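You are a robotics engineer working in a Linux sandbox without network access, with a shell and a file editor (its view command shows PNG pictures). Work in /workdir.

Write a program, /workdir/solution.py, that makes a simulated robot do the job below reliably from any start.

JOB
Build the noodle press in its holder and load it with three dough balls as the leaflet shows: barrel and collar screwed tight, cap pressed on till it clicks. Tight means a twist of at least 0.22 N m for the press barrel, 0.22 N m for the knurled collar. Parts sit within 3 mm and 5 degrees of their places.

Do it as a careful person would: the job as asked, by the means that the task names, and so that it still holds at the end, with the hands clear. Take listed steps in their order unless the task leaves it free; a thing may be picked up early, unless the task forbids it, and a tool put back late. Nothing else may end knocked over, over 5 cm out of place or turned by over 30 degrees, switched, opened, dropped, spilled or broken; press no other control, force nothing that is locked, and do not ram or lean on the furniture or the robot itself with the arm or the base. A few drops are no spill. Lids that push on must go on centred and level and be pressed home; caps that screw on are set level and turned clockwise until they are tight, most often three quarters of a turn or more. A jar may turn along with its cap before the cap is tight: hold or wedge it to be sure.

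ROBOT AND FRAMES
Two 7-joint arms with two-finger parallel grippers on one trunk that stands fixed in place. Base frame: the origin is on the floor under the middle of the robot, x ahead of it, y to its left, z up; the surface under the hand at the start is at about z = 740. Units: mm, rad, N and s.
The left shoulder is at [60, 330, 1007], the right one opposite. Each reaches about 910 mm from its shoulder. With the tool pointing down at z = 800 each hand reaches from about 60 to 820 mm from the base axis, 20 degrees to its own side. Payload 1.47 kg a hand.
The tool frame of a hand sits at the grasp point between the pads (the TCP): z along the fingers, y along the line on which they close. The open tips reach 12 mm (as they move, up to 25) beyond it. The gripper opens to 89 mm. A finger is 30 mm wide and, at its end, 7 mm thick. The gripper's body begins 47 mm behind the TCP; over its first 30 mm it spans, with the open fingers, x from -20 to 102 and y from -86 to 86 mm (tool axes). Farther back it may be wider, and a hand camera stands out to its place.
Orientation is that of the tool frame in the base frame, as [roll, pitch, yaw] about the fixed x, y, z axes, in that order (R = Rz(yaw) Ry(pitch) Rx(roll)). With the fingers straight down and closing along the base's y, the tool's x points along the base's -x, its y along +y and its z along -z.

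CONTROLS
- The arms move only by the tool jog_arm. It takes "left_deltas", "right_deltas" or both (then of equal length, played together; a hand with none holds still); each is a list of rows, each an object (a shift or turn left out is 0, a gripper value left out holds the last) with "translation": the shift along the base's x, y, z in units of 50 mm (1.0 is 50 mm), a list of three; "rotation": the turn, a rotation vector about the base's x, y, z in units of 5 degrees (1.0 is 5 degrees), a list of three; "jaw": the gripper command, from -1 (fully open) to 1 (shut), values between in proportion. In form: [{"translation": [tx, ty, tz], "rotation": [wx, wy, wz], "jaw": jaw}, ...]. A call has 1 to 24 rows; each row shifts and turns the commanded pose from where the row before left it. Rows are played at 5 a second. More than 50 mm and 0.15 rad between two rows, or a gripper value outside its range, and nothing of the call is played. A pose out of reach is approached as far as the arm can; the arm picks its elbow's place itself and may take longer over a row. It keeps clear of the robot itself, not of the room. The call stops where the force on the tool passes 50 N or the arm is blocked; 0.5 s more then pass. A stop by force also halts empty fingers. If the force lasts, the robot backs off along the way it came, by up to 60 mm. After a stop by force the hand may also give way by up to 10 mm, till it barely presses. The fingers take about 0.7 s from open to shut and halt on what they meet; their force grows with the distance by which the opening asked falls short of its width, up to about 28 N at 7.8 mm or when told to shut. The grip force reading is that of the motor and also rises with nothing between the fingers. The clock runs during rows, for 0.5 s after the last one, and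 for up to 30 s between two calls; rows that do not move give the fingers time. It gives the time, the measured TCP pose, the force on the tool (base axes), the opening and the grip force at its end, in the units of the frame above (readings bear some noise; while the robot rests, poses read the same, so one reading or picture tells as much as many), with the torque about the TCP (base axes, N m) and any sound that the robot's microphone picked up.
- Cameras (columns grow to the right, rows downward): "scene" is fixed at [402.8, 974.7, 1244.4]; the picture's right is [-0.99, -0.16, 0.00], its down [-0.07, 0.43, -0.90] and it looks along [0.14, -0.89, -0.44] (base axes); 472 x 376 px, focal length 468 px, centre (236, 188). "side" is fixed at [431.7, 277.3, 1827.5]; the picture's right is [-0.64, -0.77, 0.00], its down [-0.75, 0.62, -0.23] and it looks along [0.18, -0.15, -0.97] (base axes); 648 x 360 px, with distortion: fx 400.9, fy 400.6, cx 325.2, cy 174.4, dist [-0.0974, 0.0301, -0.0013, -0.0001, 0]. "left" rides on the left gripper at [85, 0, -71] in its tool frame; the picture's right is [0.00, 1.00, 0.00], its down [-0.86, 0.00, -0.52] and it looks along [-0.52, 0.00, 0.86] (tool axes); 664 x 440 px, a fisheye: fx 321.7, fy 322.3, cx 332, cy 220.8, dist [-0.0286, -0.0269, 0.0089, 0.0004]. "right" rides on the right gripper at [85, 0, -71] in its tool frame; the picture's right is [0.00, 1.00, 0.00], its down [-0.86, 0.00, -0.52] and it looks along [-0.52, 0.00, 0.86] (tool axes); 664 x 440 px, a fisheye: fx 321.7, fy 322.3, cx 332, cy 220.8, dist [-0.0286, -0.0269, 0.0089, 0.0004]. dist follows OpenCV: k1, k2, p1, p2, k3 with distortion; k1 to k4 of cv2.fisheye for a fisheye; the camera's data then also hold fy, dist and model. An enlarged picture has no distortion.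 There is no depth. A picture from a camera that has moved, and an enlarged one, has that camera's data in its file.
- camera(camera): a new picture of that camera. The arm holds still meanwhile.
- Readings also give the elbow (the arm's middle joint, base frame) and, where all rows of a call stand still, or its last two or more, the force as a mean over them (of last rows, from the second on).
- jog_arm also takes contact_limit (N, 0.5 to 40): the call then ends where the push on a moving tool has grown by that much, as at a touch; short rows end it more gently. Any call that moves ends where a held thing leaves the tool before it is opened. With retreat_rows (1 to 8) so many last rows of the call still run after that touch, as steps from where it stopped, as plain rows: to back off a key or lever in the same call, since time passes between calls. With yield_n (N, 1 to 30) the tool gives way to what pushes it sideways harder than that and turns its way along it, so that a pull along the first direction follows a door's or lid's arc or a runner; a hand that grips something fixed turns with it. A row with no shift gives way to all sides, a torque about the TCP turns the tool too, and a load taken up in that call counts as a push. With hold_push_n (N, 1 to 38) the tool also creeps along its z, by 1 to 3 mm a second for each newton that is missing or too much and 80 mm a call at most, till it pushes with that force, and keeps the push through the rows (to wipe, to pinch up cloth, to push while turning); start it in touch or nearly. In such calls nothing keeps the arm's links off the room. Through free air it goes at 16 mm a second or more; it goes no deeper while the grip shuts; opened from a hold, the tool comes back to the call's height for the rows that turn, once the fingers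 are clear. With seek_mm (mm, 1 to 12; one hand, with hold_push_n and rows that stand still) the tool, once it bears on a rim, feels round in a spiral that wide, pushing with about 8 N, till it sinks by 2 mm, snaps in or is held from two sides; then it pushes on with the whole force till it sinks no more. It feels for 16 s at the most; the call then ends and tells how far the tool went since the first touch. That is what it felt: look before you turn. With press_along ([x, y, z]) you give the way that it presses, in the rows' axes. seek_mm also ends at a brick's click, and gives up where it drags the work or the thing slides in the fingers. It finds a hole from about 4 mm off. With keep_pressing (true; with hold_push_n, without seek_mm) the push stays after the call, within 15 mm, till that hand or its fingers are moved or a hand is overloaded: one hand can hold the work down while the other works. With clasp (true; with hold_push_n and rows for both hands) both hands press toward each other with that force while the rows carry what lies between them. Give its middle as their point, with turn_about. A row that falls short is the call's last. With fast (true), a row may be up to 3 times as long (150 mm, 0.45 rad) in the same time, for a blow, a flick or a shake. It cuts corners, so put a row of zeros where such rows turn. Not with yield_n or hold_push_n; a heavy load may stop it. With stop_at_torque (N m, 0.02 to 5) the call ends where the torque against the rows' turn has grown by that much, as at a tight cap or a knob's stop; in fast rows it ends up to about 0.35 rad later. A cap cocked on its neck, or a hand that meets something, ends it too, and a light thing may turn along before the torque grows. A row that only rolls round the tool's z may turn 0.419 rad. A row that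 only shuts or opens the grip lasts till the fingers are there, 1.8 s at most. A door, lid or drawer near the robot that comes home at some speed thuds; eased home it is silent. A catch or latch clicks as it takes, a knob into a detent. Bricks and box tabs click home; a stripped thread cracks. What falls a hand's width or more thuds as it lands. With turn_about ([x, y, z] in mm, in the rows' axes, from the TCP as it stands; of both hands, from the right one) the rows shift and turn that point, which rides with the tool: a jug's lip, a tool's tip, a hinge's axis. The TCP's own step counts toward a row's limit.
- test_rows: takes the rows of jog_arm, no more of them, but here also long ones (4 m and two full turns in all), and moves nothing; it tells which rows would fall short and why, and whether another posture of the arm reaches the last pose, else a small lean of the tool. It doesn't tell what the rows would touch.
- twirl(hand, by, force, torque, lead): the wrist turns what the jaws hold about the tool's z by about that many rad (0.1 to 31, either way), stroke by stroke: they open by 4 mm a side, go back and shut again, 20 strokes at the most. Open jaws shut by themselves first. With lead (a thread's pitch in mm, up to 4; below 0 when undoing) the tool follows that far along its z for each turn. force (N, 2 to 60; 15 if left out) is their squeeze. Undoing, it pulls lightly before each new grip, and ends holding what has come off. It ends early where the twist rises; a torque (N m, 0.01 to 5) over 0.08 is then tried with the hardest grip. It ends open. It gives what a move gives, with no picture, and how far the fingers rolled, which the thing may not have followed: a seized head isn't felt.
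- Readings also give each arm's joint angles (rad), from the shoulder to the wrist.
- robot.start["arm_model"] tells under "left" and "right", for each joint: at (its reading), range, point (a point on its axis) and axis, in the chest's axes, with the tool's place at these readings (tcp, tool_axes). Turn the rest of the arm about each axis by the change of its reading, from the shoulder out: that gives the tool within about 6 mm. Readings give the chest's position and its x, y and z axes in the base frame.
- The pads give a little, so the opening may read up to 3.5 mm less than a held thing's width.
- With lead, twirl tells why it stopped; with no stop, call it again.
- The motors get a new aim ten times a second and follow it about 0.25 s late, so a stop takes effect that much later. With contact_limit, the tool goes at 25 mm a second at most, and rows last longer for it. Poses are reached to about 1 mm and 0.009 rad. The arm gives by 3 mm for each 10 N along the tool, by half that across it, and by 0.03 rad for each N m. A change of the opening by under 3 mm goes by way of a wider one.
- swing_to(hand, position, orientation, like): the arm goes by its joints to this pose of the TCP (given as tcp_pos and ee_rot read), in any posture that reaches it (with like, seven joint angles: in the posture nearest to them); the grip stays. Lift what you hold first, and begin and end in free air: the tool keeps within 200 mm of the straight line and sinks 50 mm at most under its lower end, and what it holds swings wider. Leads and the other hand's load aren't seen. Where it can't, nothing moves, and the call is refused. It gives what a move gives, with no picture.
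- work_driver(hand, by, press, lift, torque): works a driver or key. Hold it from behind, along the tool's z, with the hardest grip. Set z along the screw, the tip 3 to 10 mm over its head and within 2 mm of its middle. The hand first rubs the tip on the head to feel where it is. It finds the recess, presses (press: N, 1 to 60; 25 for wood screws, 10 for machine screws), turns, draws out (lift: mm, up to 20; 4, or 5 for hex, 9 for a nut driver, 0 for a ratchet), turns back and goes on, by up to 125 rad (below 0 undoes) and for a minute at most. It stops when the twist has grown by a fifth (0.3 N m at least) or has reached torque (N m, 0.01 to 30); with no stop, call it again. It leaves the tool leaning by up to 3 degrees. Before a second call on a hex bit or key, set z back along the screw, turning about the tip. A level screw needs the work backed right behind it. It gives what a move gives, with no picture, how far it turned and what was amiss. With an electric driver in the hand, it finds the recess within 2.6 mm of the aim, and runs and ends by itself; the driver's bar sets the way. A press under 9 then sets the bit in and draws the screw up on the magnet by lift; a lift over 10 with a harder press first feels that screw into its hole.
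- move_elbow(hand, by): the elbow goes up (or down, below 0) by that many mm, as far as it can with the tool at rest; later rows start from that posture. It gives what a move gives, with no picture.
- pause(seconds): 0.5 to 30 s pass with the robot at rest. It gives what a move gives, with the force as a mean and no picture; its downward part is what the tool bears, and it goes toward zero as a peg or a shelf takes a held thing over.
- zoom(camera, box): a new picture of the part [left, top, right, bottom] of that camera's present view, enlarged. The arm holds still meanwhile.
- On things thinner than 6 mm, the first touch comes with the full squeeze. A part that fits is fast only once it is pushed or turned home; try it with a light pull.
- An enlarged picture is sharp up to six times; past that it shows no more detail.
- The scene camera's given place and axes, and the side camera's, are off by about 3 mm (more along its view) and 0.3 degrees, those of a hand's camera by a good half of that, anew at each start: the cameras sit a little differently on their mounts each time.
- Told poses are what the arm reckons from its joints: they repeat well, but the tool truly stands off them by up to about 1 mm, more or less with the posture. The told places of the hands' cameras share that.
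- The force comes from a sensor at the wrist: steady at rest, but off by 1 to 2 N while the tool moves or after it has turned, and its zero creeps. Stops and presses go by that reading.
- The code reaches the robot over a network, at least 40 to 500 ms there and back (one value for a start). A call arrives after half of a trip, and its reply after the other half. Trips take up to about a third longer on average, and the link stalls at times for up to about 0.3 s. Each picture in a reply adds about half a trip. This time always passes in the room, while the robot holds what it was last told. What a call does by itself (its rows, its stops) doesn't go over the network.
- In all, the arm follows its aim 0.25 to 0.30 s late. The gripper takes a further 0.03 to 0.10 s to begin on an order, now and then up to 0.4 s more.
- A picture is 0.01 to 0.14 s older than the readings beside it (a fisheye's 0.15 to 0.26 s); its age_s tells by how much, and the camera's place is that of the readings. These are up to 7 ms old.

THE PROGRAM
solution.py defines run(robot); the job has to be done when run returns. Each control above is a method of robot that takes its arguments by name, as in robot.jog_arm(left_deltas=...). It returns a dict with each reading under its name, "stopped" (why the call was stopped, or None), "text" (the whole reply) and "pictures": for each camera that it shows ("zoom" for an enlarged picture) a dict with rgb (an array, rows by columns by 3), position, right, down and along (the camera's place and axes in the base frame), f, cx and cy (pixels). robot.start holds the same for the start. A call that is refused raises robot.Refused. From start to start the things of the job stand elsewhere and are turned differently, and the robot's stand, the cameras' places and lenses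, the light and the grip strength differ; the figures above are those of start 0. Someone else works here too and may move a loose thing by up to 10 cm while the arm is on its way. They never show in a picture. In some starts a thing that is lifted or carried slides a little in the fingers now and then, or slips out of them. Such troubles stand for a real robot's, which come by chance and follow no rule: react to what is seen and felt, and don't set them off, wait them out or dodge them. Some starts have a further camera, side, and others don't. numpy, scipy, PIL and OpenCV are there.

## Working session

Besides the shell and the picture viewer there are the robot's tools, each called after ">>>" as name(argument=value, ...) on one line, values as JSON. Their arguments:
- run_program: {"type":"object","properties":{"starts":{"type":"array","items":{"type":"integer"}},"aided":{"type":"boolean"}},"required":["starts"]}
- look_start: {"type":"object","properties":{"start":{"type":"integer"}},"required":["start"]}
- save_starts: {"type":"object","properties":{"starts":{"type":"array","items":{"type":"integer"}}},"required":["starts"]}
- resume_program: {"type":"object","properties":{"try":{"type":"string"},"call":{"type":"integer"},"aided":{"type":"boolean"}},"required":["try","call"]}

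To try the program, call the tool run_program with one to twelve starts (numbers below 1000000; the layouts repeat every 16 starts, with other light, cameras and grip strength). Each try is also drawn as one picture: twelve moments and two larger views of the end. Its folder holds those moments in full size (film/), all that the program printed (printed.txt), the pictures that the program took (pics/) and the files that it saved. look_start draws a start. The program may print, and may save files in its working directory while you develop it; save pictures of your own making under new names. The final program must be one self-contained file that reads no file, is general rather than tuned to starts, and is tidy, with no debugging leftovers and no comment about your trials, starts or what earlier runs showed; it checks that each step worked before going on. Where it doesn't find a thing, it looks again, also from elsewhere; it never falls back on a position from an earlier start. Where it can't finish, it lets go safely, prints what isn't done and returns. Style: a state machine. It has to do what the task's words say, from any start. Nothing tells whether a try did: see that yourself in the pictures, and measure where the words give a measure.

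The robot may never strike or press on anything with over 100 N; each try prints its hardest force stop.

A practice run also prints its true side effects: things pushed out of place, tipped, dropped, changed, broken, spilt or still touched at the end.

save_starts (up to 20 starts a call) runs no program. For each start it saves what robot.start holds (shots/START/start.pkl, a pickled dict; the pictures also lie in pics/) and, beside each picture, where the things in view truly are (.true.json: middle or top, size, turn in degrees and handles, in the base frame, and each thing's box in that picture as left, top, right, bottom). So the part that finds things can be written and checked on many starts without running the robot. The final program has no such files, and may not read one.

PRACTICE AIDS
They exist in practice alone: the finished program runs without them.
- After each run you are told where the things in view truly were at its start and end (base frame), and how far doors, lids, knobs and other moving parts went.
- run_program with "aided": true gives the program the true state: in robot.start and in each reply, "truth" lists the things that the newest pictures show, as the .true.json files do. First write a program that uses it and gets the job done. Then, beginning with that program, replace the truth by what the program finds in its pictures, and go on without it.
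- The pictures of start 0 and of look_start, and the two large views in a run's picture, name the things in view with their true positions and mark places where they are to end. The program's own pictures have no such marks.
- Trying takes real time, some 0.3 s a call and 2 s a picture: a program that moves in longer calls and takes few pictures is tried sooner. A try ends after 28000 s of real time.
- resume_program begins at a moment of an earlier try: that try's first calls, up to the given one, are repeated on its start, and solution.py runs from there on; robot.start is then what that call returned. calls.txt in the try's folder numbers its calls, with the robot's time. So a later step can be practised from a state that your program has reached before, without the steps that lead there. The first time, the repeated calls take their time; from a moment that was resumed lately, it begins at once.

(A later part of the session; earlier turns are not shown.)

```bash
cd /workdir/dev; cat p5_plan.py
```

```text
# ------------------------------------------------------------------------------------------- parts

@dataclass(frozen=True)
class Part:
    """A part and its place. Mouth, seat and ledge are heights above the foot of its host."""
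    name: str
    shape: Shape
    width: float                # between the fingers
    tips: float                 # how far above its foot the finger tips end, if the table lets them
    steepest: float             # how far the hand may lean while it holds the part
    host: str                   # what it goes in or on
    mouth: float                # where its foot meets the host
    seat: float                 # where its foot ends up
    ledge: float = 0.0          # how far down the fingers can follow it
    drop: float = 0.0           # how far it may fall from the fingers into its seat
    thread: float = 0.0         # how much of the way it is screwed
    clicks: bool = False
    squeeze: float = OPEN       # how much narrower than the part the fingers are told to be


PARTS = [
    Part('die ring', RING, 48, 21.5, 60, 'holder', 26, 14, ledge=25, drop=5),
    Part('die', DIE, 39, 6, 30, 'die ring', 35, 28, ledge=36, drop=5.5),
    Part('seal', SEAL, 57, -1.5, 15, 'die ring', 35, 20, ledge=20, drop=5),
    Part('barrel', BARREL, 56, 68, 60, 'die ring', 35, 25, thread=9),
    Part('yoke', YOKE, 72, 1.5, 30, 'barrel', 127, 92),
    Part('collar', COLLAR, 58, 2, 45, 'barrel', 127, 110, ledge=110.5, thread=9),
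    *(Part(f'dough ball {n + 1}', BALL, 28, 5, 45, 'barrel', 127, 17 + 26 * n, ledge=128, drop=125 - 26 * n, squeeze=6)
      for n in range(3)),
    Part('peg', PEG, 36, 44, 60, 'barrel', 127, 97, ledge=128, drop=8),
    Part('bar', BAR, 52, 1.5, 30, 'peg', 105, 75),
    Part('cap', CAP, 26, 3, 60, 'peg', 105, 91, ledge=92, clicks=True),
]
PART_NAMED = {part.name: part for part in PARTS}
ABOVE_MOUTH = 12.0
LIFT = 30.0
LOW_THINGS = 10.5               # the height of the rails and boards on the table
PITCH = 3.0                     # of both threads
TIGHT = 0.35                    # N m
HEAVIEST = 6.0                  # N; no part weighs as much


@dataclass
class Grasp:
    tool: Pose                  # in the frame of the part
    width: float
    cost: float
    fits_press: bool            # whether the part can go onto the press like this
    period: int                 # the turn about the part's axis after which the grasp is the same; 0 for any turn


def grasp_of(part, pitch=0.0, along=0.0, roll=0.0, beyond=8.0):
    """A grasp leaning by pitch about the closing line, with the middle of the finger tips beyond the part's axis.

    Long parts may be taken along a handle, also leaning sideways by roll.
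    """
    width = 31 if along else part.width
    height = part.tips + np.abs(np.sin(np.radians([pitch, roll]))) @ (15 - beyond, width / 2 + 6)
    orientation = turn(roll * X) @ DOWN @ turn(pitch * Y)
    tips = np.array([beyond * np.sign(-pitch), 0, tip(width)])
    cost = (abs(pitch) / 22) ** 1.5 + abs(roll) / 4 + abs(along) / 60 + (8 - beyond) / 20
    return Grasp(Pose(along * X + height * Z - orientation @ tips, orientation), width, cost,
                 not along and abs(pitch) <= (0 if part.thread else 30), 180 * (part.shape in CROSS_PIECES))


def way_down(load):
    """How a held part is put on the table: on its side if its head slants away from the hand, else on end."""
    hanging = DOWN @ load.R
    axis = hanging[:, 2]
    return turn(swing(axis, axis * (X + Y if -0.93 < axis[2] < 0.1 else Z))) @ hanging


@lru_cache(maxsize=None)
def grasps(part, upside_down):
    """The grasps in which a part can also be put down again, the cheapest first."""
    by_flats = upside_down and part.shape is RING
    end = replace(part, width=56, tips=14) if by_flats else part
    pitches = spread(part.steepest, 15)
    found = [grasp_of(end, pitch) for pitch in pitches]
    if part.shape in CROSS_PIECES:
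        found += [grasp_of(end, *way) for way in itertools.product(pitches, (-92, 92), spread(18, 6))]
    elif part.tips < LOW_THINGS < part.shape.height:
        found.append(replace(grasp_of(replace(end, tips=LOW_THINGS + 0.3)), cost=55 / part.shape.height))
    if part.shape in (PEG, CAP):
        found += [grasp_of(end, pitch, beyond=-2) for pitch in (-30, 30)]
    if upside_down:
        flip = upended(part.shape) * Pose(R=turn(90 * Z))
        found = [replace(grasp, tool=flip * grasp.tool, fits_press=False, period=60 * by_flats)
                 for grasp in found if grasp.tool.tilt < 151]
    elif part.shape in TOPPLING:
        found += [replace(grasp, tool=backed(grasp.tool, -7), fits_press=False)
                  for grasp in (grasp_of(end, -90), grasp_of(end, 90))]
    found = [grasp for grasp in found
             if lowest(resting(part.shape, way_down(grasp.tool.inverse())) * grasp.tool, grasp.width) > TABLE - 2]
    return sorted(found, key=lambda grasp: grasp.cost)


def spins(period):
    return [Pose(R=turn(angle * Z)) for angle in range(0, 360, period or 15)]


def seat_of(part, bodies):
    """Where a part belongs, on its host as that stands now."""
    host = bodies[part.host].pose
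    return Pose(host.outward(part.seat * Z), turn(swing(Z, host.axis)) @ bodies['holder'].pose.R)


def off_axis(point, bodies):
    """How far a point is from the axis of the press."""
    return norm((point - bodies['holder'].pose.p)[:2])


def in_place(part, pose, bodies):
    """Whether a part that is seen in that pose is done with. No camera can tell that of one that must be fastened."""
    aside, tilt = (10, 10) if part.shape in (PEG, BAR, CAP) else (7, 4.5)
    above = pose.p[2] - seat_of(part, bodies).p[2]
    return off_axis(pose.p, bodies) < aside and -5 < above < 6 and pose.tilt < tilt and not (part.thread or part.clicks)


def fall(part, load):
    """How far above its seat a held part is when the fingers come down to the ledge."""
    return part.ledge - part.seat - lowest(load.pose.inverse(), part.width)


def well_held(part, load):
    """Whether a part can go onto the press the way it sits in the fingers."""
    in_line = norm(load.pose.inverse().p[:2]) < 3.5 and load.pose.tilt > 177.5
    return fall(part, load) <= part.drop and (in_line or not part.thread)


# ---------------------------------------------------------------------------------------- planning

def segment_distance(points, a, b):
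    share = np.clip((points - a) @ (b - a) / norm(b - a) ** 2, 0, 1)
    return norm(points - a - share[:, None] * (b - a))


def lowest(tool, opening, load=None):
    """The height of the lowest point of a hand and of the load that it holds."""
    corners = hand_corners(round(opening)).reshape(-1, 3)
    return tool.outward(np.concatenate([corners, load.hull]) if load else corners)[:, 2].min()


def clear_of_table(tool, opening):
    return tool.shifted(max(0, TABLE + 0.7 - lowest(tool, opening)) * Z)


def backed(tool, by):
    return tool.shifted(-by * tool.axis)


def standoff(tool, opening, body):
    """The tool drawn back from a grasp till its camera sees all of the body."""
    return backed(tool, tip(opening) + 45 - tool.inward(body.hull)[:, 2].min())


class Space:
    """The room in which one arm may move while the tool of the other is at the pose `idle`."""

    def __init__(self, arm, bodies, idle):
        self.arm, self.cloud = arm, np.concatenate([idle.outward(HAND_ROOM), *(body.hull for body in bodies)])

    def clearance(self, tool, opening, load=None, fingers=True):
        """The gap between the arm with its load and the nearest thing; gaps over 30 count as 30."""
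        local = tool.inward(self.cloud)
        boxes = hand_boxes(round(opening))[0 if fingers else 4:, :, None]
        near = local[(np.abs(local - (25, 0, -60)) < 120).all(1)]
        gaps = [norm(np.maximum(0, np.maximum(boxes[:, 0] - near, near - boxes[:, 1])))]
        joints = self.arm.bones(tool)
        high = self.cloud[self.cloud[:, 2] > min(joint[2] for joint in joints) - 80]
        gaps += [segment_distance(high, a, b) - 50 for a, b in itertools.pairwise(joints)]
        if load:
            gaps.append(load.distance(local, 30))
        return min(gap.min(initial=30) for gap in gaps)

    def strain(self, *tools):
        """What it costs the arm to take these poses; infinite if it can't."""
        twist = self.arm.twist(self.arm.stance_of(tools[0]))
        steep = max(0, 150 - tools[0].tilt)
        if steep > 36 or not 20 + steep <= twist <= 315 - steep or not all(map(self.arm.reaches, tools)):
            return math.inf
        stretch = max(norm(self.arm.wrist(tool) - self.arm.shoulder) for tool in tools)
        outward = max(0, tools[0].axis[:2] @ unit((tools[0].p - self.arm.shoulder)[:2]) - 0.5)
        return max(0, stretch - ARM_LONGEST + 25) / 40 + abs(twist - 150) / 600 + 5 * outward

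    def path_cost(self, stances, opening, load):
        cost = sum(norm(b[:3] - a[:3]) for a, b in itertools.pairwise(stances))
        for tool in map(pose_at, steps_along(stances, 15, 8)):
            gap = self.clearance(tool, opening, load) if self.arm.reaches(tool) else 0
            if gap < 2:
                return math.inf
            cost += 0.3 * (30 - gap) ** 2
        return cost

    def cheapest(self, paths, opening, load):
        return min(((self.path_cost(path, opening, load), path) for path in paths), key=lambda way: way[0])

    def drawn_in(self, stance, by):
        return stance + np.pad(by * unit((self.arm.shoulder - stance[:3])[:2]), (0, 4))

    def ways_up(self, stance, height):
        """Paths that rise from a stance, perhaps first backing out and perhaps drawing the arm in."""
        out = stance - np.pad(70 * unit(pose_at(stance).axis[:2].round(1)), (0, 4))
        for first, pull in itertools.product((stance, out, self.drawn_in(stance, 70)), (0, 50, 130)):
            top = self.drawn_in(first, pull)
            top[2] = max(top[2], height)
            yield [stance, first, top]

    def route(self, start, goal, floor, opening, load=None):
        """Stances from start to goal: up till the hand and its load are above the floor, across, and down."""
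        if norm(goal - start) < 70 and self.path_cost([start, goal], opening, load) < 1000:
            return [goal]
        hang = max(stance[2] - lowest(pose_at(stance), opening, load) for stance in (start, goal))
        best_cost, best = math.inf, None
        for height in floor + hang + np.arange(0, 300, 45):
            if 2 * height - start[2] - goal[2] + norm((goal - start)[:2]) > best_cost:
                break
            up_cost, up = self.cheapest(self.ways_up(start, height), opening, load)
            down_cost, down = self.cheapest(self.ways_up(goal, height), opening, load)
            ways = ([up[-1], self.drawn_in((up[-1] + down[-1]) / 2, by), down[-1]] for by in (0, 120, 240, -120))
            cost, across = self.cheapest(ways, opening, load)
            if up_cost + cost + down_cost < best_cost:
                best_cost, best = up_cost + cost + down_cost, up + across + down[::-1]
        if best is None:
            raise Trouble(f'the {self.arm.name} arm has no free way')
        return [b for a, b in itertools.pairwise(best) if norm(b - a) > 0.01]


def closeness(gap):
    return math.inf if gap < 3 else max(0, 20 - gap) ** 2 / 80


@dataclass
class Pick:
    cost: float
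    tool: Pose = None
    opening: float = OPEN


@dataclass
class Place:
    cost: float
    tool: Pose = None
    hover: Pose = None          # where the hand waits before it goes there


@dataclass
class Plan:
    cost: float
    arm: Arm = None
    grasp: Grasp = None
    pick: Pick = None
    aside: bool = False         # whether the part goes to a free spot on the table, not onto the press


def least(options, default):
    return min(options, key=lambda option: option.cost, default=default)


@dataclass
class Planner:
    """Chooses hands, grasps and free spots among the bodies, given by name."""
    arms: list
    bodies: dict
    bare: np.ndarray            # a map over GROUND of where the table is known to be bare
    built: int
    misses: list                # tool poses at which a pick has failed

    def space(self, arm, without=None):
        idle = self.arms[arm is self.arms[0]]
        return Space(arm, [body for name, body in self.bodies.items() if name != without], pose_at(idle.parking))

    def clutter(self, points):
        """For each point, from 0 to 1, whether something other than bare table is under it."""
        return 1 - sample(self.bare, (points - GROUND[0, 0])[:, 1::-1] / CELL, cv2.BORDER_CONSTANT)

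    def risk(self, tool, width, opening):
        """What it costs that a hand going in for a grasp may meet things whose shapes aren't known."""
        corners = hand_corners(round(opening))[6:].reshape(-1, 3)
        body = np.concatenate([backed(tool, by).outward(corners) for by in (0, 40, 80)])
        clutter = self.clutter(body)
        cost = clutter.mean() + 12 * (clutter * (body[:, 2] < TABLE + 55)).mean() ** 0.5
        if lowest(tool, width) < TABLE + LOW_THINGS:
            across = np.linspace(width / 2 + 3, opening / 2 + 10, 6)
            tips = tool.outward(lattice(spread(18, 3), [*across, *-across], [tip(opening)]))
            cost += 8 * self.clutter(tips).mean() ** 0.5
        for miss in self.misses:
            if norm(miss.p - tool.p) < 25:
                cost += (miss.R[:, 1] @ tool.R[:, 1]) ** 4 * (1.5 + 3 * (angle_between(miss.axis, tool.axis) < 10))
        return cost

    def picks(self, space, part, pose, grasp):
        body = Body(part.shape, pose)
        on_press = off_axis(body.middle, self.bodies) < 12
        for spin in spins(grasp.period):
            aim = pose * spin * grasp.tool
            tool = clear_of_table(aim, grasp.width)
            above, shallow = standoff(tool, grasp.width, body), norm(tool.p - aim.p)
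            strain = space.strain(tool, above, tool.shifted(LIFT * Z))
            if strain == math.inf or shallow > 2.3:
                continue
            for slack, cost in ((16, 0), (8, 1)):
                opening = grasp.width + slack
                cost += closeness(min(space.clearance(tool, opening, fingers=not on_press),
                                      space.clearance(backed(tool, 30), opening), space.clearance(above, opening)))
                yield Pick(strain + shallow / 4 + cost + self.risk(tool, grasp.width, opening), tool, opening)

    def places_on_press(self, space, part, load, width):
        """Ways to bring a load, given in the tool frame, to its seat."""
        seat = seat_of(part, self.bodies)
        for spin in spins(part.shape.period):
            tool = seat * spin * load.pose.inverse()
            entry = tool.shifted((part.mouth - part.seat + ABOVE_MOUTH) * seat.axis)
            if space.strain(entry) == math.inf:
                continue
            deepest = tool.shifted(max(0, fall(part, load)) * Z)
            gap = min(space.clearance(entry, width, fingers=False), space.clearance(deepest, width + 14, fingers=False))
            for aside in lattice([-45], [width / 2 + 35, -width / 2 - 35]) if part.shape in CROSS_PIECES else [-55 * X]:
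                hover = entry.shifted(tool.R @ aside * (1, 1, 0) + 8 * Z)
                yield Place(space.strain(entry, hover) + closeness(min(gap, space.clearance(hover, width, load))),
                            tool, hover)

    def places_on_table(self, space, load, width, pose):
        for yaw in range(0, 360, 180 if load.shape in CROSS_PIECES else 15):
            tool = pose.turned(yaw * Z, pose.outward(load.shape.middle)) * load.pose.inverse()
            tool = clear_of_table(tool, width)
            hover = tool.shifted(LIFT * Z)
            strain = space.strain(tool, hover, standoff(tool, width, Body(load.shape, tool * load.pose)))
            if strain < math.inf:
                gap = min(space.clearance(tool, width + 14, load), space.clearance(hover, width, load))
                yield Place(strain + closeness(gap) + self.risk(tool, width, width + 14), tool, hover)

    def ways_to_take(self, part, pose, onto_press):
        """For each arm, its best way to pick a part up, counting the way onto the press if so asked."""
        for arm in self.arms:
            space, best = self.space(arm, part.name), Plan(math.inf)
            for grasp in grasps(part, pose.tilt > 135):
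                if grasp.cost >= best.cost or onto_press and not grasp.fits_press:
                    continue
                pick = least(self.picks(space, part, pose, grasp), Pick(math.inf))
                cost = grasp.cost + pick.cost
                if onto_press and cost < best.cost:
                    load = Body(part.shape, pick.tool.inverse() * pose)
                    cost += least(self.places_on_press(space, part, load, grasp.width), Place(math.inf)).cost
                best = least([best, Plan(cost, arm, grasp, pick, not onto_press)], best)
            yield best

    def delivery(self, part, pose):
        return least(self.ways_to_take(part, pose, True), None)

    def free_spots(self, part, orientation, here):
        """Poses on bare table, the nearest first, clear of everything and of the hand that fetches the due part."""
        cloud = [body.hull for name, body in self.bodies.items() if name != part.name]
        if part is not PARTS[self.built] and (pick := self.unhindered().pick):
            cloud.append(pick.tool.outward(HAND_ROOM))
        cloud = np.concatenate(cloud) * (1, 1, 0)
        outline = resting(part.shape, orientation).outward(part.shape.hull) * (1, 1, 0)
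        outline = np.concatenate([outline / 2, outline, outline + 18 * np.sign(outline)])
        for spot in sorted(lattice(np.arange(330, 660, 40), spread(480, 40)), key=lambda spot: norm(spot - here)):
            pose = resting(part.shape, orientation, spot)
            gap = Body(part.shape, pose).distance(cloud + (TABLE + 5) * Z, 60).min()
            if gap > 50 and self.clutter(spot + outline).mean() < 0.01:
                yield pose

    def spot_aside(self, arm, part, load, width, here):
        """Where an arm can put a part down so that it is easy to take onto the press from there."""
        space, options = self.space(arm, part.name), []
        orientation = self.bodies['holder'].pose.R if part.shape in CROSS_PIECES else way_down(load.pose)
        for pose in self.free_spots(part, orientation, here):
            places = [place for place in self.places_on_table(space, load, width, pose) if place.cost < 3]
            for place in places[::3] if pose.tilt > 45 else sorted(places, key=lambda place: place.cost)[:1]:
                onward = self.at_turn_of(part).ways_to_take(part, place.tool * load.pose, pose.tilt < 45)
                place.cost = place.cost / 2 + least(onward, None).cost
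                options.append(place)
            if least(options, Place(math.inf)).cost < 0.5 + 0.1 * len(options):
                break
        return least(options, Place(math.inf))

    def relay(self, part):
        """A plan to move a part to a better spot."""
        pose = self.bodies[part.name].pose
        for plan in sorted(self.ways_to_take(part, pose, False), key=lambda plan: plan.cost):
            if plan.cost < math.inf:
                load = Body(part.shape, plan.pick.tool.inverse() * pose)
                plan.cost += 2.5 + self.spot_aside(plan.arm, part, load, plan.grasp.width, pose.p).cost
                if plan.cost < math.inf:
                    return plan
        return Plan(math.inf)

    def at_turn_of(self, part):
        """The planner for the time when all earlier parts are on the press."""
        bodies = dict(self.bodies)
        for earlier in PARTS[self.built:PARTS.index(part)]:
            bodies[earlier.name] = Body(earlier.shape, seat_of(earlier, bodies))
        return replace(self, bodies=bodies, built=PARTS.index(part))

    def plan(self, part):
        """Straight onto the press if it is the part's turn and that is easy; else by way of a free spot."""
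        direct = self.delivery(part, self.bodies[part.name].pose) if part is PARTS[self.built] else Plan(math.inf)
        return direct if direct.cost < 3 else least([direct, self.relay(part)], None)

    def easiest(self, part):
        return least(self.ways_to_take(part, self.bodies[part.name].pose, False), None)

    def among(self, names):
        return replace(self, bodies={name: self.bodies[name] for name in names})

    def unhindered(self):
        """How the due part would be picked up if no later part lay near it."""
        due, *later = PARTS[self.built:]
        if due.name not in self.bodies:
            return Plan(math.inf)
        return self.among(self.bodies.keys() - {other.name for other in later}).easiest(due)

    def next_part(self):
        """The due part, unless a later one is in its way or would be shut in by it."""
        due, *later = PARTS[self.built:]
        later = [other for other in later if other.name in self.bodies]
        wish = self.unhindered()
        if wish.pick and self.easiest(due).cost > max(6, wish.cost + 2):
            tools = [backed(wish.pick.tool, by) for by in (0, 40, 80)]
            spaces = {other: self.among([other.name]).space(wish.arm) for other in later}
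            gaps = {other: min(spaces[other].clearance(tool, wish.pick.opening) for tool in tools) for other in later}
            for other in sorted(later, key=gaps.get):
                if gaps[other] < 15 and self.easiest(other).cost < 6:
                    return other
        if due.shape is YOKE:
            for other in later:
                if self.at_turn_of(other).easiest(other).cost > self.easiest(other).cost + 2:
                    return other
        return due
```

```bash
cd /workdir/dev; cat p1_geometry.py p2_vision.py
```

```text
"""Builds the noodle press in its holder and loads it, as the leaflet shows.

Every part is known by its shape. The hand cameras find it on the table, in the fingers and on the
press by fitting that shape to their pictures. A state machine takes the parts through the steps.
Lengths are in mm and angles in degrees unless a name says otherwise.
"""
import itertools
import math
from collections import Counter
from contextlib import contextmanager, suppress
from dataclasses import dataclass, replace
from functools import cached_property, lru_cache

import cv2
import numpy as np
from scipy.spatial.transform import Rotation

TABLE = 740.0
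X, Y, Z = np.eye(3)


# ---------------------------------------------------------------------------------------- geometry

def norm(v):
    return np.linalg.norm(v, axis=-1)


def unit(v):
    return v / (norm(v)[..., None] + 1e-12)


def turn(vector):
    """The rotation matrix of a rotation vector."""
    return Rotation.from_rotvec(vector, degrees=True).as_matrix()


def turn_of(matrix):
    return Rotation.from_matrix(matrix).as_rotvec(degrees=True)


def angle_between(a, b):
    return math.degrees(math.atan2(norm(np.cross(a, b)), np.dot(a, b)))


def swing(a, b):
    """The rotation vector of the smallest turn that takes direction a to direction b."""
    return unit(np.cross(a, b)) * angle_between(a, b)


def heading(v):
    return math.degrees(math.atan2(v[1], v[0]))


def wrap(angle, period=360.0):
    return (angle + period / 2) % period - period / 2


def spread(half, step):
    """Evenly spaced values from -half to half, zero among them."""
    return step * np.arange(-int(half / step), int(half / step) + 1)


def lattice(xs, ys, zs=(0.0,)):
    return np.stack(np.meshgrid(xs, ys, zs, indexing='ij'), -1).reshape(-1, 3).astype(float)


class Pose:
    """A position p and an orientation R."""

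    def __init__(self, p=(0.0, 0.0, 0.0), R=np.eye(3)):
        self.p, self.R = np.array(p, float), np.array(R, float)

    def __mul__(self, other):
        return Pose(self.p + self.R @ other.p, self.R @ other.R)

    def inverse(self):
        return Pose(-self.R.T @ self.p, self.R.T)

    def outward(self, points):
        return np.asarray(points) @ self.R.T + self.p

    def inward(self, points):
        return (points - self.p) @ self.R

    def shifted(self, by):
        return Pose(self.p + by, self.R)

    def turned(self, vector, about):
        rotation = turn(vector)
        return Pose(about + rotation @ (self.p - about), rotation @ self.R)

    @property
    def axis(self):
        return self.R[:, 2]

    @property
    def tilt(self):
        return angle_between(self.axis, Z)

    @property
    def yaw(self):
        return heading(self.R[:, 0])


# ------------------------------------------------------------------------------------------ shapes
# An outline is a radius, or the (x, half width) corners of one quarter of a symmetric figure.

def hexagon(across_flats):
    return (0, across_flats / math.sqrt(3)), (across_flats / 2, across_flats / math.sqrt(12))


def rectangle(length, width):
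    return (0, width / 2), (length / 2, width / 2)


def handles(width):
    """A cross piece: that wide in the middle, easing into a handle on either side."""
    t = np.linspace(0, 1, 9)
    return (0, width / 2), *zip(10 + 69 * t, width / 2 + (15.8 - width / 2) * t * t * (3 - 2 * t)), (156.4, 15.8)


def shrunk(outline, by):
    if np.isscalar(outline):
        return outline - by
    return tuple((min(x, outline[-1][0] - by), w - by) for x, w in outline)


def corner_distance(a, b):
    return np.hypot(np.maximum(a, 0), np.maximum(b, 0)) + np.minimum(np.maximum(a, b), 0)


def outline_distance(outline, x, y):
    if np.isscalar(outline):
        return np.hypot(x, y) - outline
    xs, widths = zip(*outline)
    return corner_distance(np.abs(x) - xs[-1], np.abs(y) - np.interp(np.abs(x), xs, widths))


def trace(outline, centre, step, least=12):
    """Points along a level outline, and its tangents there."""
    if np.isscalar(outline):
        angles = np.linspace(0, 2 * np.pi, max(least, int(2 * np.pi * outline / step)), endpoint=False)
        out = np.stack([np.cos(angles), np.sin(angles), 0 * angles], -1)
        return centre + outline * out, np.cross(Z, out)
    half = np.array([(-x, w, 0) for x, w in outline[:0:-1]] + [(x, w, 0) for x, w in outline], float)
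    corners = np.concatenate([half, -half, half[:1]])
    sides = np.diff(corners, axis=0)
    ends = np.cumsum(norm(sides))
    along = np.arange(step / 2, ends[-1], step)
    side = np.searchsorted(ends, along)
    tangents = unit(sides)[side]
    return centre + corners[side + 1] - tangents * (ends[side] - along)[:, None], tangents


class Slab:
    """An upright prism of one colour, perhaps with a hole through it and with rounded edges."""

    def __init__(self, colour, low, high, outline, hole=None, rounding=0.0, at=(0.0, 0.0)):
        self.colour, self.low, self.high, self.outline = colour, low, high, outline
        self.hole, self.rounding, self.at = hole, rounding, np.array([*at, 0.0])
        self.core = shrunk(outline, rounding)

    def distance(self, points):
        x, y, z = np.moveaxis(points - self.at, -1, 0)
        above = np.maximum(z - self.high, self.low - z) + self.rounding
        distance = corner_distance(outline_distance(self.core, x, y), above) - self.rounding
        return corner_distance(distance, -outline_distance(self.hole, x, y)) if self.hole else distance

    def skin(self, step):
        """Points all over the outside."""
        heights = np.linspace(self.low, self.high, math.ceil((self.high - self.low) / step) + 1)
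        points = [trace(self.outline, self.at + z * Z, step)[0] for z in heights]
        if self.hole:
            points += [trace(shrunk(self.hole, -2), self.at + z * Z, step)[0] for z in heights[[0, -1]]]
        reach = np.abs(points[0] - self.at).max(0)
        faces = self.at + lattice(spread(reach[0], step), spread(reach[1], step), heights[[0, -1]])
        points.append(faces[self.distance(faces * (1, 1, 0) + heights.mean() * Z) < 0])
        points = np.concatenate(points)
        slope = np.stack([self.distance(points + 0.1 * a) - self.distance(points - 0.1 * a) for a in (X, Y, Z)], -1)
        return points - unit(slope) * self.distance(points)[:, None]

    def contours(self, step):
        """Lines as (points, tangents, radius): the eye sees an edge that far to either side of them."""
        low, high = self.low + self.rounding, self.high - self.rounding
        lines = [(*trace(self.core, self.at + z * Z, step, 28), self.rounding) for z in (low, high)]
        if np.isscalar(self.outline) and high - low > 6:
            axis = self.at + np.arange(low + 1.5, high - 1, step)[:, None] * Z
            lines.append((axis, np.tile(Z, (len(axis), 1)), self.outline))
        return lines


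class Knob(Slab):
    """A slab that is rounded only at its top."""

    def distance(self, points):
        x, y, z = np.moveaxis(points, -1, 0)
        foot = corner_distance(outline_distance(self.outline, x, y), np.abs(z - self.low - 3) - 3)
        return np.minimum(super().distance(points), foot)

    def contours(self, step):
        return [(*trace(self.outline, self.low * Z, step), 0.0), *super().contours(step)[1:]]


class Shape:
    """A solid made of slabs. Marks are further level edges on it, each (outline, z) or (outline, z, x, y)."""

    def __init__(self, slabs, marks=(), period=0):
        self.slabs, self.marks = slabs, marks
        self.period = period                # the turn after which it looks the same; 0 if it is round
        self.height = max(slab.high for slab in slabs)
        self.middle = self.height / 2 * Z
        self.hull = np.concatenate([slab.skin(12.0) for slab in slabs])
        self.radius = norm(self.hull - self.middle).max()
        self.bounds = self.hull.min(0) - 6, self.hull.max(0) + 6

    def distance(self, points, beyond=0.0):
        """Signed distances, exact for the points that are nearer than `beyond`."""
        result = np.maximum(self.bounds[0] - points, points - self.bounds[1]).max(-1)
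        near = result <= beyond
        if near.any():
            result[near] = np.min([slab.distance(points[near]) for slab in self.slabs], axis=0)
        return result

    @cached_property
    def patches(self):
        """Points of the surface, and the colour of each."""
        skins = [slab.skin(np.clip(self.radius / 7, 3, 9)) for slab in self.slabs]
        return np.concatenate(skins), np.repeat([slab.colour for slab in self.slabs], [len(s) for s in skins])

    @cached_property
    def contours(self):
        step = np.clip(self.radius / 14, 1.5, 4)
        lines = [line for slab in self.slabs for line in slab.contours(step)]
        lines += [(points, tangents, -radius) for points, tangents, radius in lines if radius]
        for outline, z, *at in self.marks:
            lines.append((*trace(outline, np.array([*(at or (0, 0)), z], float), step), 0.0))
        return (np.concatenate([line[0] for line in lines]), np.concatenate([line[1] for line in lines]),
                np.concatenate([np.full(len(line[0]), float(line[2])) for line in lines]))


@dataclass
class Body:
    shape: Shape
    pose: Pose

    def distance(self, points, beyond=0.0):
        return self.shape.distance(self.pose.inward(points), beyond)

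    @property
    def middle(self):
        return self.pose.outward(self.shape.middle)

    @property
    def hull(self):
        return self.pose.outward(self.shape.hull)


HOLDER = Shape([Slab('brown', 0, 14, rectangle(150, 100), rounding=0.8),
                Slab('grey', 14, 25.2, hexagon(67.6), hexagon(59))],
               [(hexagon(61), 25.2), (hexagon(57), 22)] + [(3.8, 16.2, x, y) for x in (-60, 60) for y in (-35, 35)],
               180)
RING = Shape([Slab('brass', 0, 20, hexagon(56), 16.4), Slab('brass', 20, 28, 24, 16.4),
              Slab('brass', 28, 35, 24, 20.5)],
             [(21, 35), (20, 34), (20, 28), (16.4, 28), (16.4, 0)], 60)
DIE = Shape([Slab('grey', 0, 14, 19.5, rounding=1.2)],
            [(19.5, 12.8), (18.5, 14), (2.5, 14)] + [(2.5, 14, x, y) for x, y, _ in trace(11, 0, 99, 6)[0]], 60)
SEAL = Shape([Slab('red', 0, 5, 28.5, 24.6)], [(24.2, 1.3), (24.4, 4.6)])
BARREL = Shape([Slab('brass', 0, 16, 28, 24), Slab('maroon', 16, 92, 28, 19), Slab('brass', 92, 127, 23.6, 19.3)],
               [(20.2, 127), (18.3, 125)])
YOKE = Shape([Slab('maroon', 0, 18, handles(73.2), 24.2, 6)], [(24.2, 16.5), (24.2, 0)], 180)
COLLAR = Shape([Slab('brass', 0, 14, 29.1, 24.5)], [(25.2, 14), (24.2, 13), (24.2, 1)])
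BALL = Shape([Slab('white', 0, 27.7, 13.85, rounding=13.84)])
PEG = Shape([Slab('white', 0, 75, 18), Slab('pale', 75, 105, 6, rounding=1.5)], [(4.5, 105)])
BAR = Shape([Slab('pale', 0, 16, handles(53.2), 6.6, 7)], [(6.5, 15)], 180)
CAP = Shape([Knob('green', 0, 21, 13, rounding=3)], [(7.2, 0), (6.2, 1)])
LEAFLET = Shape([Slab('white', -6, 0, rectangle(420, 282), at=(0, 141))], period=360)
HEADED = (RING, BARREL, PEG, CAP)           # their two ends look different
TOPPLING = (*HEADED, DIE, COLLAR)           # they can come to rest on their sides
CROSS_PIECES = (YOKE, BAR)


# ------------------------------------------------------------------------------------------ vision

# Ranges of log(red / green), log(blue / green) and log(brightness), all relative to the table top.
COLOURS = {
    'table': ((-0.02, 0.02), (-0.04, 0.05), (-1.0, 0.6)),
    'brown': ((0.08, 0.26), (-0.16, 0.04), (-1.3, 0.2)),
    'brass': ((-0.08, 0.28), (-1.00, -0.20), (-1.5, 0.8)),
    'grey': ((-0.18, -0.05), (0.13, 0.34), (-0.9, 1.0)),
    'white': ((-0.16, -0.035), (0.09, 0.30), (-0.7, 1.0)),
    'red': ((0.35, 1.40), (-0.08, 0.16), (-1.6, 0.2)),
    'maroon': ((0.08, 0.28), (0.03, 0.22), (-1.5, -0.1)),
    'pale': ((0.05, 0.11), (-0.11, -0.02), (-0.6, 0.6)),
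    'green': ((-1.00, -0.30), (-0.20, 0.10), (-1.5, 0.2)),
}

CELL = 2.5
GROUND = lattice(np.arange(150, 1000, CELL), spread(700, CELL), [TABLE]).reshape(int(850 / CELL), -1, 3)


def sample(image, uv, outside=cv2.BORDER_REPLICATE):
    """The values of an image at pixel positions."""
    flat = uv.reshape(-1, 2).astype(np.float32)
    padded = np.resize(flat, (math.ceil(len(flat) / 1024), 1024, 2))
    values = cv2.remap(image, padded, None, cv2.INTER_LINEAR, borderMode=outside)
    return values.reshape(-1, *image.shape[2:])[:len(flat)].reshape(*uv.shape[:-1], *image.shape[2:])


def blur(image, sigma):
    return cv2.GaussianBlur(image, (0, 0), max(sigma, 0.5))


def colour_features(rgb):
    red, green, blue = np.moveaxis(np.log(rgb + np.float32(8)), -1, 0)
    return np.stack([red - green, blue - green, (red + green + blue) / 3], -1)


class View:
    """A picture with its camera. `wood` is the colour that the table has in this camera."""

    def __init__(self, picture, wood=None):
        self.rgb = picture['rgb']
        self.size = np.array(self.rgb.shape[1::-1])
        axes = Rotation.from_matrix(np.transpose([picture['right'], picture['down'], picture['along']]))
        self.pose = Pose(picture['position'], axes.as_matrix())
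        self.focal = np.array([picture['f'], picture.get('fy', picture['f'])])
        self.centre = np.array([picture['cx'], picture['cy']]) - 0.5
        self.fisheye = picture['dist'] if picture.get('model') == 'fisheye' else None
        self.wood = wood
        self.uncovered = np.ones(self.rgb.shape[:2], np.uint8)
        self.likeness, self.levels = {}, {}

    def project(self, points):
        local = self.pose.inward(points)
        if self.fisheye is None:
            scale = 1 / np.maximum(local[..., 2], 1e-3)
        else:
            off_axis = norm(local[..., :2]) + 1e-9
            angle = np.arctan2(off_axis, local[..., 2])
            scale = angle * np.polyval([*self.fisheye[::-1], 1], np.minimum(angle, 1.3) ** 2) / off_axis
        return self.centre + self.focal * local[..., :2] * scale[..., None]

    def shows(self, points):
        uv = self.project(points)
        ahead = unit(self.pose.inward(points))[..., 2] > 0.5
        return ahead & ((uv > 2) & (uv < self.size - 3)).all(-1) & (sample(self.uncovered, uv) > 0)

    def cover(self, corners):
        """Leaves out the part of the picture that a convex thing with these corners takes up."""
        if len(corners):
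            cv2.fillConvexPoly(self.uncovered, cv2.convexHull(self.project(corners).astype(np.int32)), 0)

    def scale(self, point):
        """Pixels per mm near a point."""
        across = unit(np.cross(point - self.pose.p, self.pose.R.T[:2]))
        return norm(self.project(point + across) - self.project(point)).mean()

    def table_colour(self):
        ground = lattice(np.arange(300, 750, 10), self.pose.p[1] * 0.5 + spread(300, 10), [TABLE])
        return np.median(sample(self.features, self.project(ground[self.shows(ground)])), axis=0)

    @cached_property
    def features(self):
        return colour_features(blur(self.rgb.astype(np.float32), 0.8))

    def like(self, colour):
        """For each pixel, from 0 to 1, how much it looks like that colour."""
        if colour not in self.likeness:
            low, high = np.transpose(COLOURS[colour]) + self.wood
            excess = np.maximum(0, np.maximum(low - self.features, self.features - high)) / (0.02, 0.03, 0.25)
            self.likeness[colour] = np.exp(-(excess ** 2).sum(-1)).astype(np.float32) * self.uncovered
        return self.likeness[colour]

    def from_above(self, colour, height):
        """A map over GROUND of how much a level plane at that height looks like that colour."""
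        height = round(height / 4) * 4
        if height not in self.levels:
            plane = GROUND + (height - TABLE) * Z
            self.levels[height] = np.where(self.shows(plane)[..., None], self.project(plane), -9).astype(np.float32)
        return sample(self.like(colour), self.levels[height], cv2.BORDER_CONSTANT)

    def edge_field(self, sigma):
        """Contrast at each pixel as (cos, sin) of twice its direction, then its strength; all squared."""
        features = blur(self.features, sigma) * np.float32((2.0, 1.5, 1.0)) * np.float32(math.hypot(sigma, 1.2))
        du, dv = (cv2.Sobel(features, cv2.CV_32F, *order, scale=2.5 / 8) for order in ((1, 0), (0, 1)))
        return np.stack([du * du - dv * dv, 2 * du * dv, du * du + dv * dv], -1).sum(2)

    def unhidden(self, points, bodies):
        """Which of the points are in the picture with nothing in front of them."""
        steps = np.concatenate([np.arange(0.0, 24, 1.5), np.arange(24, 260, 4.0)])
        seen = self.shows(points)
        for body in bodies:
            rays = self.pose.p - points[seen]
            passing = norm(np.cross(body.middle - points[seen], unit(rays))) < body.shape.radius + 5
            which, rays = np.flatnonzero(seen)[passing], rays[passing]
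            lengths = np.minimum(steps, norm(rays)[:, None] - 30)
            way = points[which, None] + unit(rays)[:, None] * lengths[..., None]
            seen[which] = body.distance(way).min(1, initial=1.0) > -0.35
        return seen


def visible_edges(view, body, others):
    """The edges that a body would show in a view, as points and tangents in the body's own frame."""
    points, tangents, radii = body.shape.contours
    sight = body.pose.inward(view.pose.p) - points
    sight -= tangents * (sight * tangents).sum(-1)[:, None]
    lean = np.clip(radii / norm(sight), -0.9, 0.9)[:, None]
    side = np.cross(tangents, unit(sight)) * np.sqrt(1 - lean ** 2) + unit(sight) * lean
    points = points + radii[:, None] * side
    keep = (radii == 0) | (body.shape.distance(points) > -0.08)
    keep[keep] = view.unhidden(body.pose.outward(points[keep]), [body, *others])
    return points[keep], tangents[keep]


def edge_normals(view, pose, points, tangents):
    uv = view.project(pose.outward(points))
    along = unit(view.project(pose.outward(points + 0.1 * tangents)) - uv)
    return uv, along[:, ::-1] * (1, -1)


def doubled(normals):
    return np.stack([normals[:, 0] ** 2 - normals[:, 1] ** 2, 2 * normals[:, 0] * normals[:, 1]], -1)


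def visible_patches(view, body, others, most=160):
    points, colours = body.shape.patches
    chosen = np.random.default_rng(0).permutation(len(points))[:2 * most]
    points, colours = body.pose.outward(points[chosen]), colours[chosen]
    seen = body.distance(points + 2 * unit(points - view.pose.p)) < -0.5
    seen[seen] = view.unhidden(points[seen], [body, *others])
    return points[seen], colours[seen]


def colour_match(view, points, colours):
    """The share of surface points that have their colour; `points` may hold many placings of them."""
    uv = view.project(points)
    found = [sample(view.like(c), uv[..., colours == c, :], cv2.BORDER_CONSTANT).sum(-1) for c in set(colours)]
    return sum(found) / max(len(colours), 1)


def match(view, shape, poses, shifts, others=()):
    """Tries each pose with each shift. Gives (score, pose) for the best shift of each, the best first."""
    scale = view.scale(poses[0].outward(shape.middle))
    field = view.edge_field(0.5 * scale)
    field = blur(field[..., :2] / (field[..., 2:] + 0.2 ** 2), 0.7 * scale)
    results = []
    for pose in poses:
        points, tangents = visible_edges(view, Body(shape, pose), others)
        patches, colours = visible_patches(view, Body(shape, pose), others)
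        if len(points) < 12:
            continue
        some = slice(None, None, math.ceil(len(points) / 160))
        normals = edge_normals(view, pose, points[some], tangents[some])[1]
        uv = view.project(pose.outward(points[some]) + shifts[:, None])
        scores = (sample(field, uv, cv2.BORDER_CONSTANT) * doubled(normals)).sum(-1).mean(-1)
        scores += 0.5 * colour_match(view, patches + shifts[:, None], colours)
        results.append((scores.max(), pose.shifted(shifts[scores.argmax()])))
    return sorted(results, key=lambda result: -result[0])


def edge_peaks(field, uv, normals, scale, reach):
    """Looks across each edge. Gives offsets in mm, and weights that are above zero where an edge lies."""
    step = max(0.5, 0.12 * scale)
    offsets = spread(reach * scale + 2 * step, step)
    across = uv[:, None] + offsets[:, None] * normals[:, None]
    along = (normals[:, ::-1] * (1, -1))[:, None] * max(1.0, 0.5 * scale)
    values = sum(sample(field, across + k * along) for k in (-1, 0, 1)) / 3
    strength = np.sqrt(np.maximum((values[..., :2] * doubled(normals)[:, None]).sum(-1), 0))
    before, here, after = strength[:, :-2], strength[:, 1:-1], strength[:, 2:]
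    peak = (here > before) & (here >= after) & (here > 0.04) & (here ** 2 > 0.7 * values[:, 1:-1, 2])
    between = np.where(peak, (after - before) / (2 * (2 * here - before - after) + 1e-9), 0)
    return (offsets[1:-1] + between * step) / scale, peak * here ** 2 / (here ** 2 + 0.12 ** 2)


@dataclass
class Sighting:
    pose: Pose
    edges: float            # the share of the shape's edges that were seen where they belong
    colour: float           # the share of its surface that had the right colour
    count: int = 0          # of the edge points looked for

    @property
    def score(self):
        return self.edges + 0.3 * self.colour

    @property
    def evidence(self):
        return self.count * (self.edges - 0.5)


def refine(view, shape, pose, slack, others=(), frame=np.eye(3), reach=3.0):
    """Draws a pose onto the edges in a view.

    `slack` is how far it may shift along and turn about the axes of `frame` without good evidence.
    """
    scale = view.scale(pose.outward(shape.middle))
    field = view.edge_field(0.15 * scale)
    fine = max(0.3, 0.7 / scale)
    stiffness = np.diag(1 / np.array(slack, float) ** 2)
    moved = np.zeros(6)
    for widest in (reach * 0.6, reach * 0.3, fine, None):
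        points, tangents = visible_edges(view, Body(shape, pose), others)
        if len(points) < 12:
            return Sighting(pose, 0.0, 0.0)
        uv, normals = edge_normals(view, pose, points, tangents)
        offsets, weights = edge_peaks(field, uv, normals, scale, reach)
        if widest is None:
            break
        points, middle = pose.outward(points), pose.outward(shape.middle)
        motions = [*frame.T, *(np.radians(np.cross(axis, points - middle)) for axis in frame.T)]
        slopes = np.stack([((view.project(points + 0.1 * m) - uv) * normals).sum(-1) for m in motions], -1)
        slopes /= 0.1 * scale
        change = np.zeros(6)
        for width in np.geomspace(max(widest, fine), max(widest / 2, fine), 6):
            pull = weights * np.exp(-0.5 * ((offsets - (slopes @ change)[:, None]) / width) ** 2)
            pull /= (pull.sum(1, keepdims=True) + 0.1) * 8 * width ** 2
            change = np.linalg.solve((slopes.T * pull.sum(1)) @ slopes + stiffness,
                                     slopes.T @ (pull * offsets).sum(1) - stiffness @ moved)
        moved += change
        pose = pose.turned(frame @ change[3:], middle).shifted(frame @ change[:3])
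    edges = (np.minimum(2 * weights, 1) * np.exp(-0.5 * (offsets / (1.3 * fine)) ** 2)).max(1).mean()
    return Sighting(pose, edges, colour_match(view, *visible_patches(view, Body(shape, pose), others)), len(uv))
```

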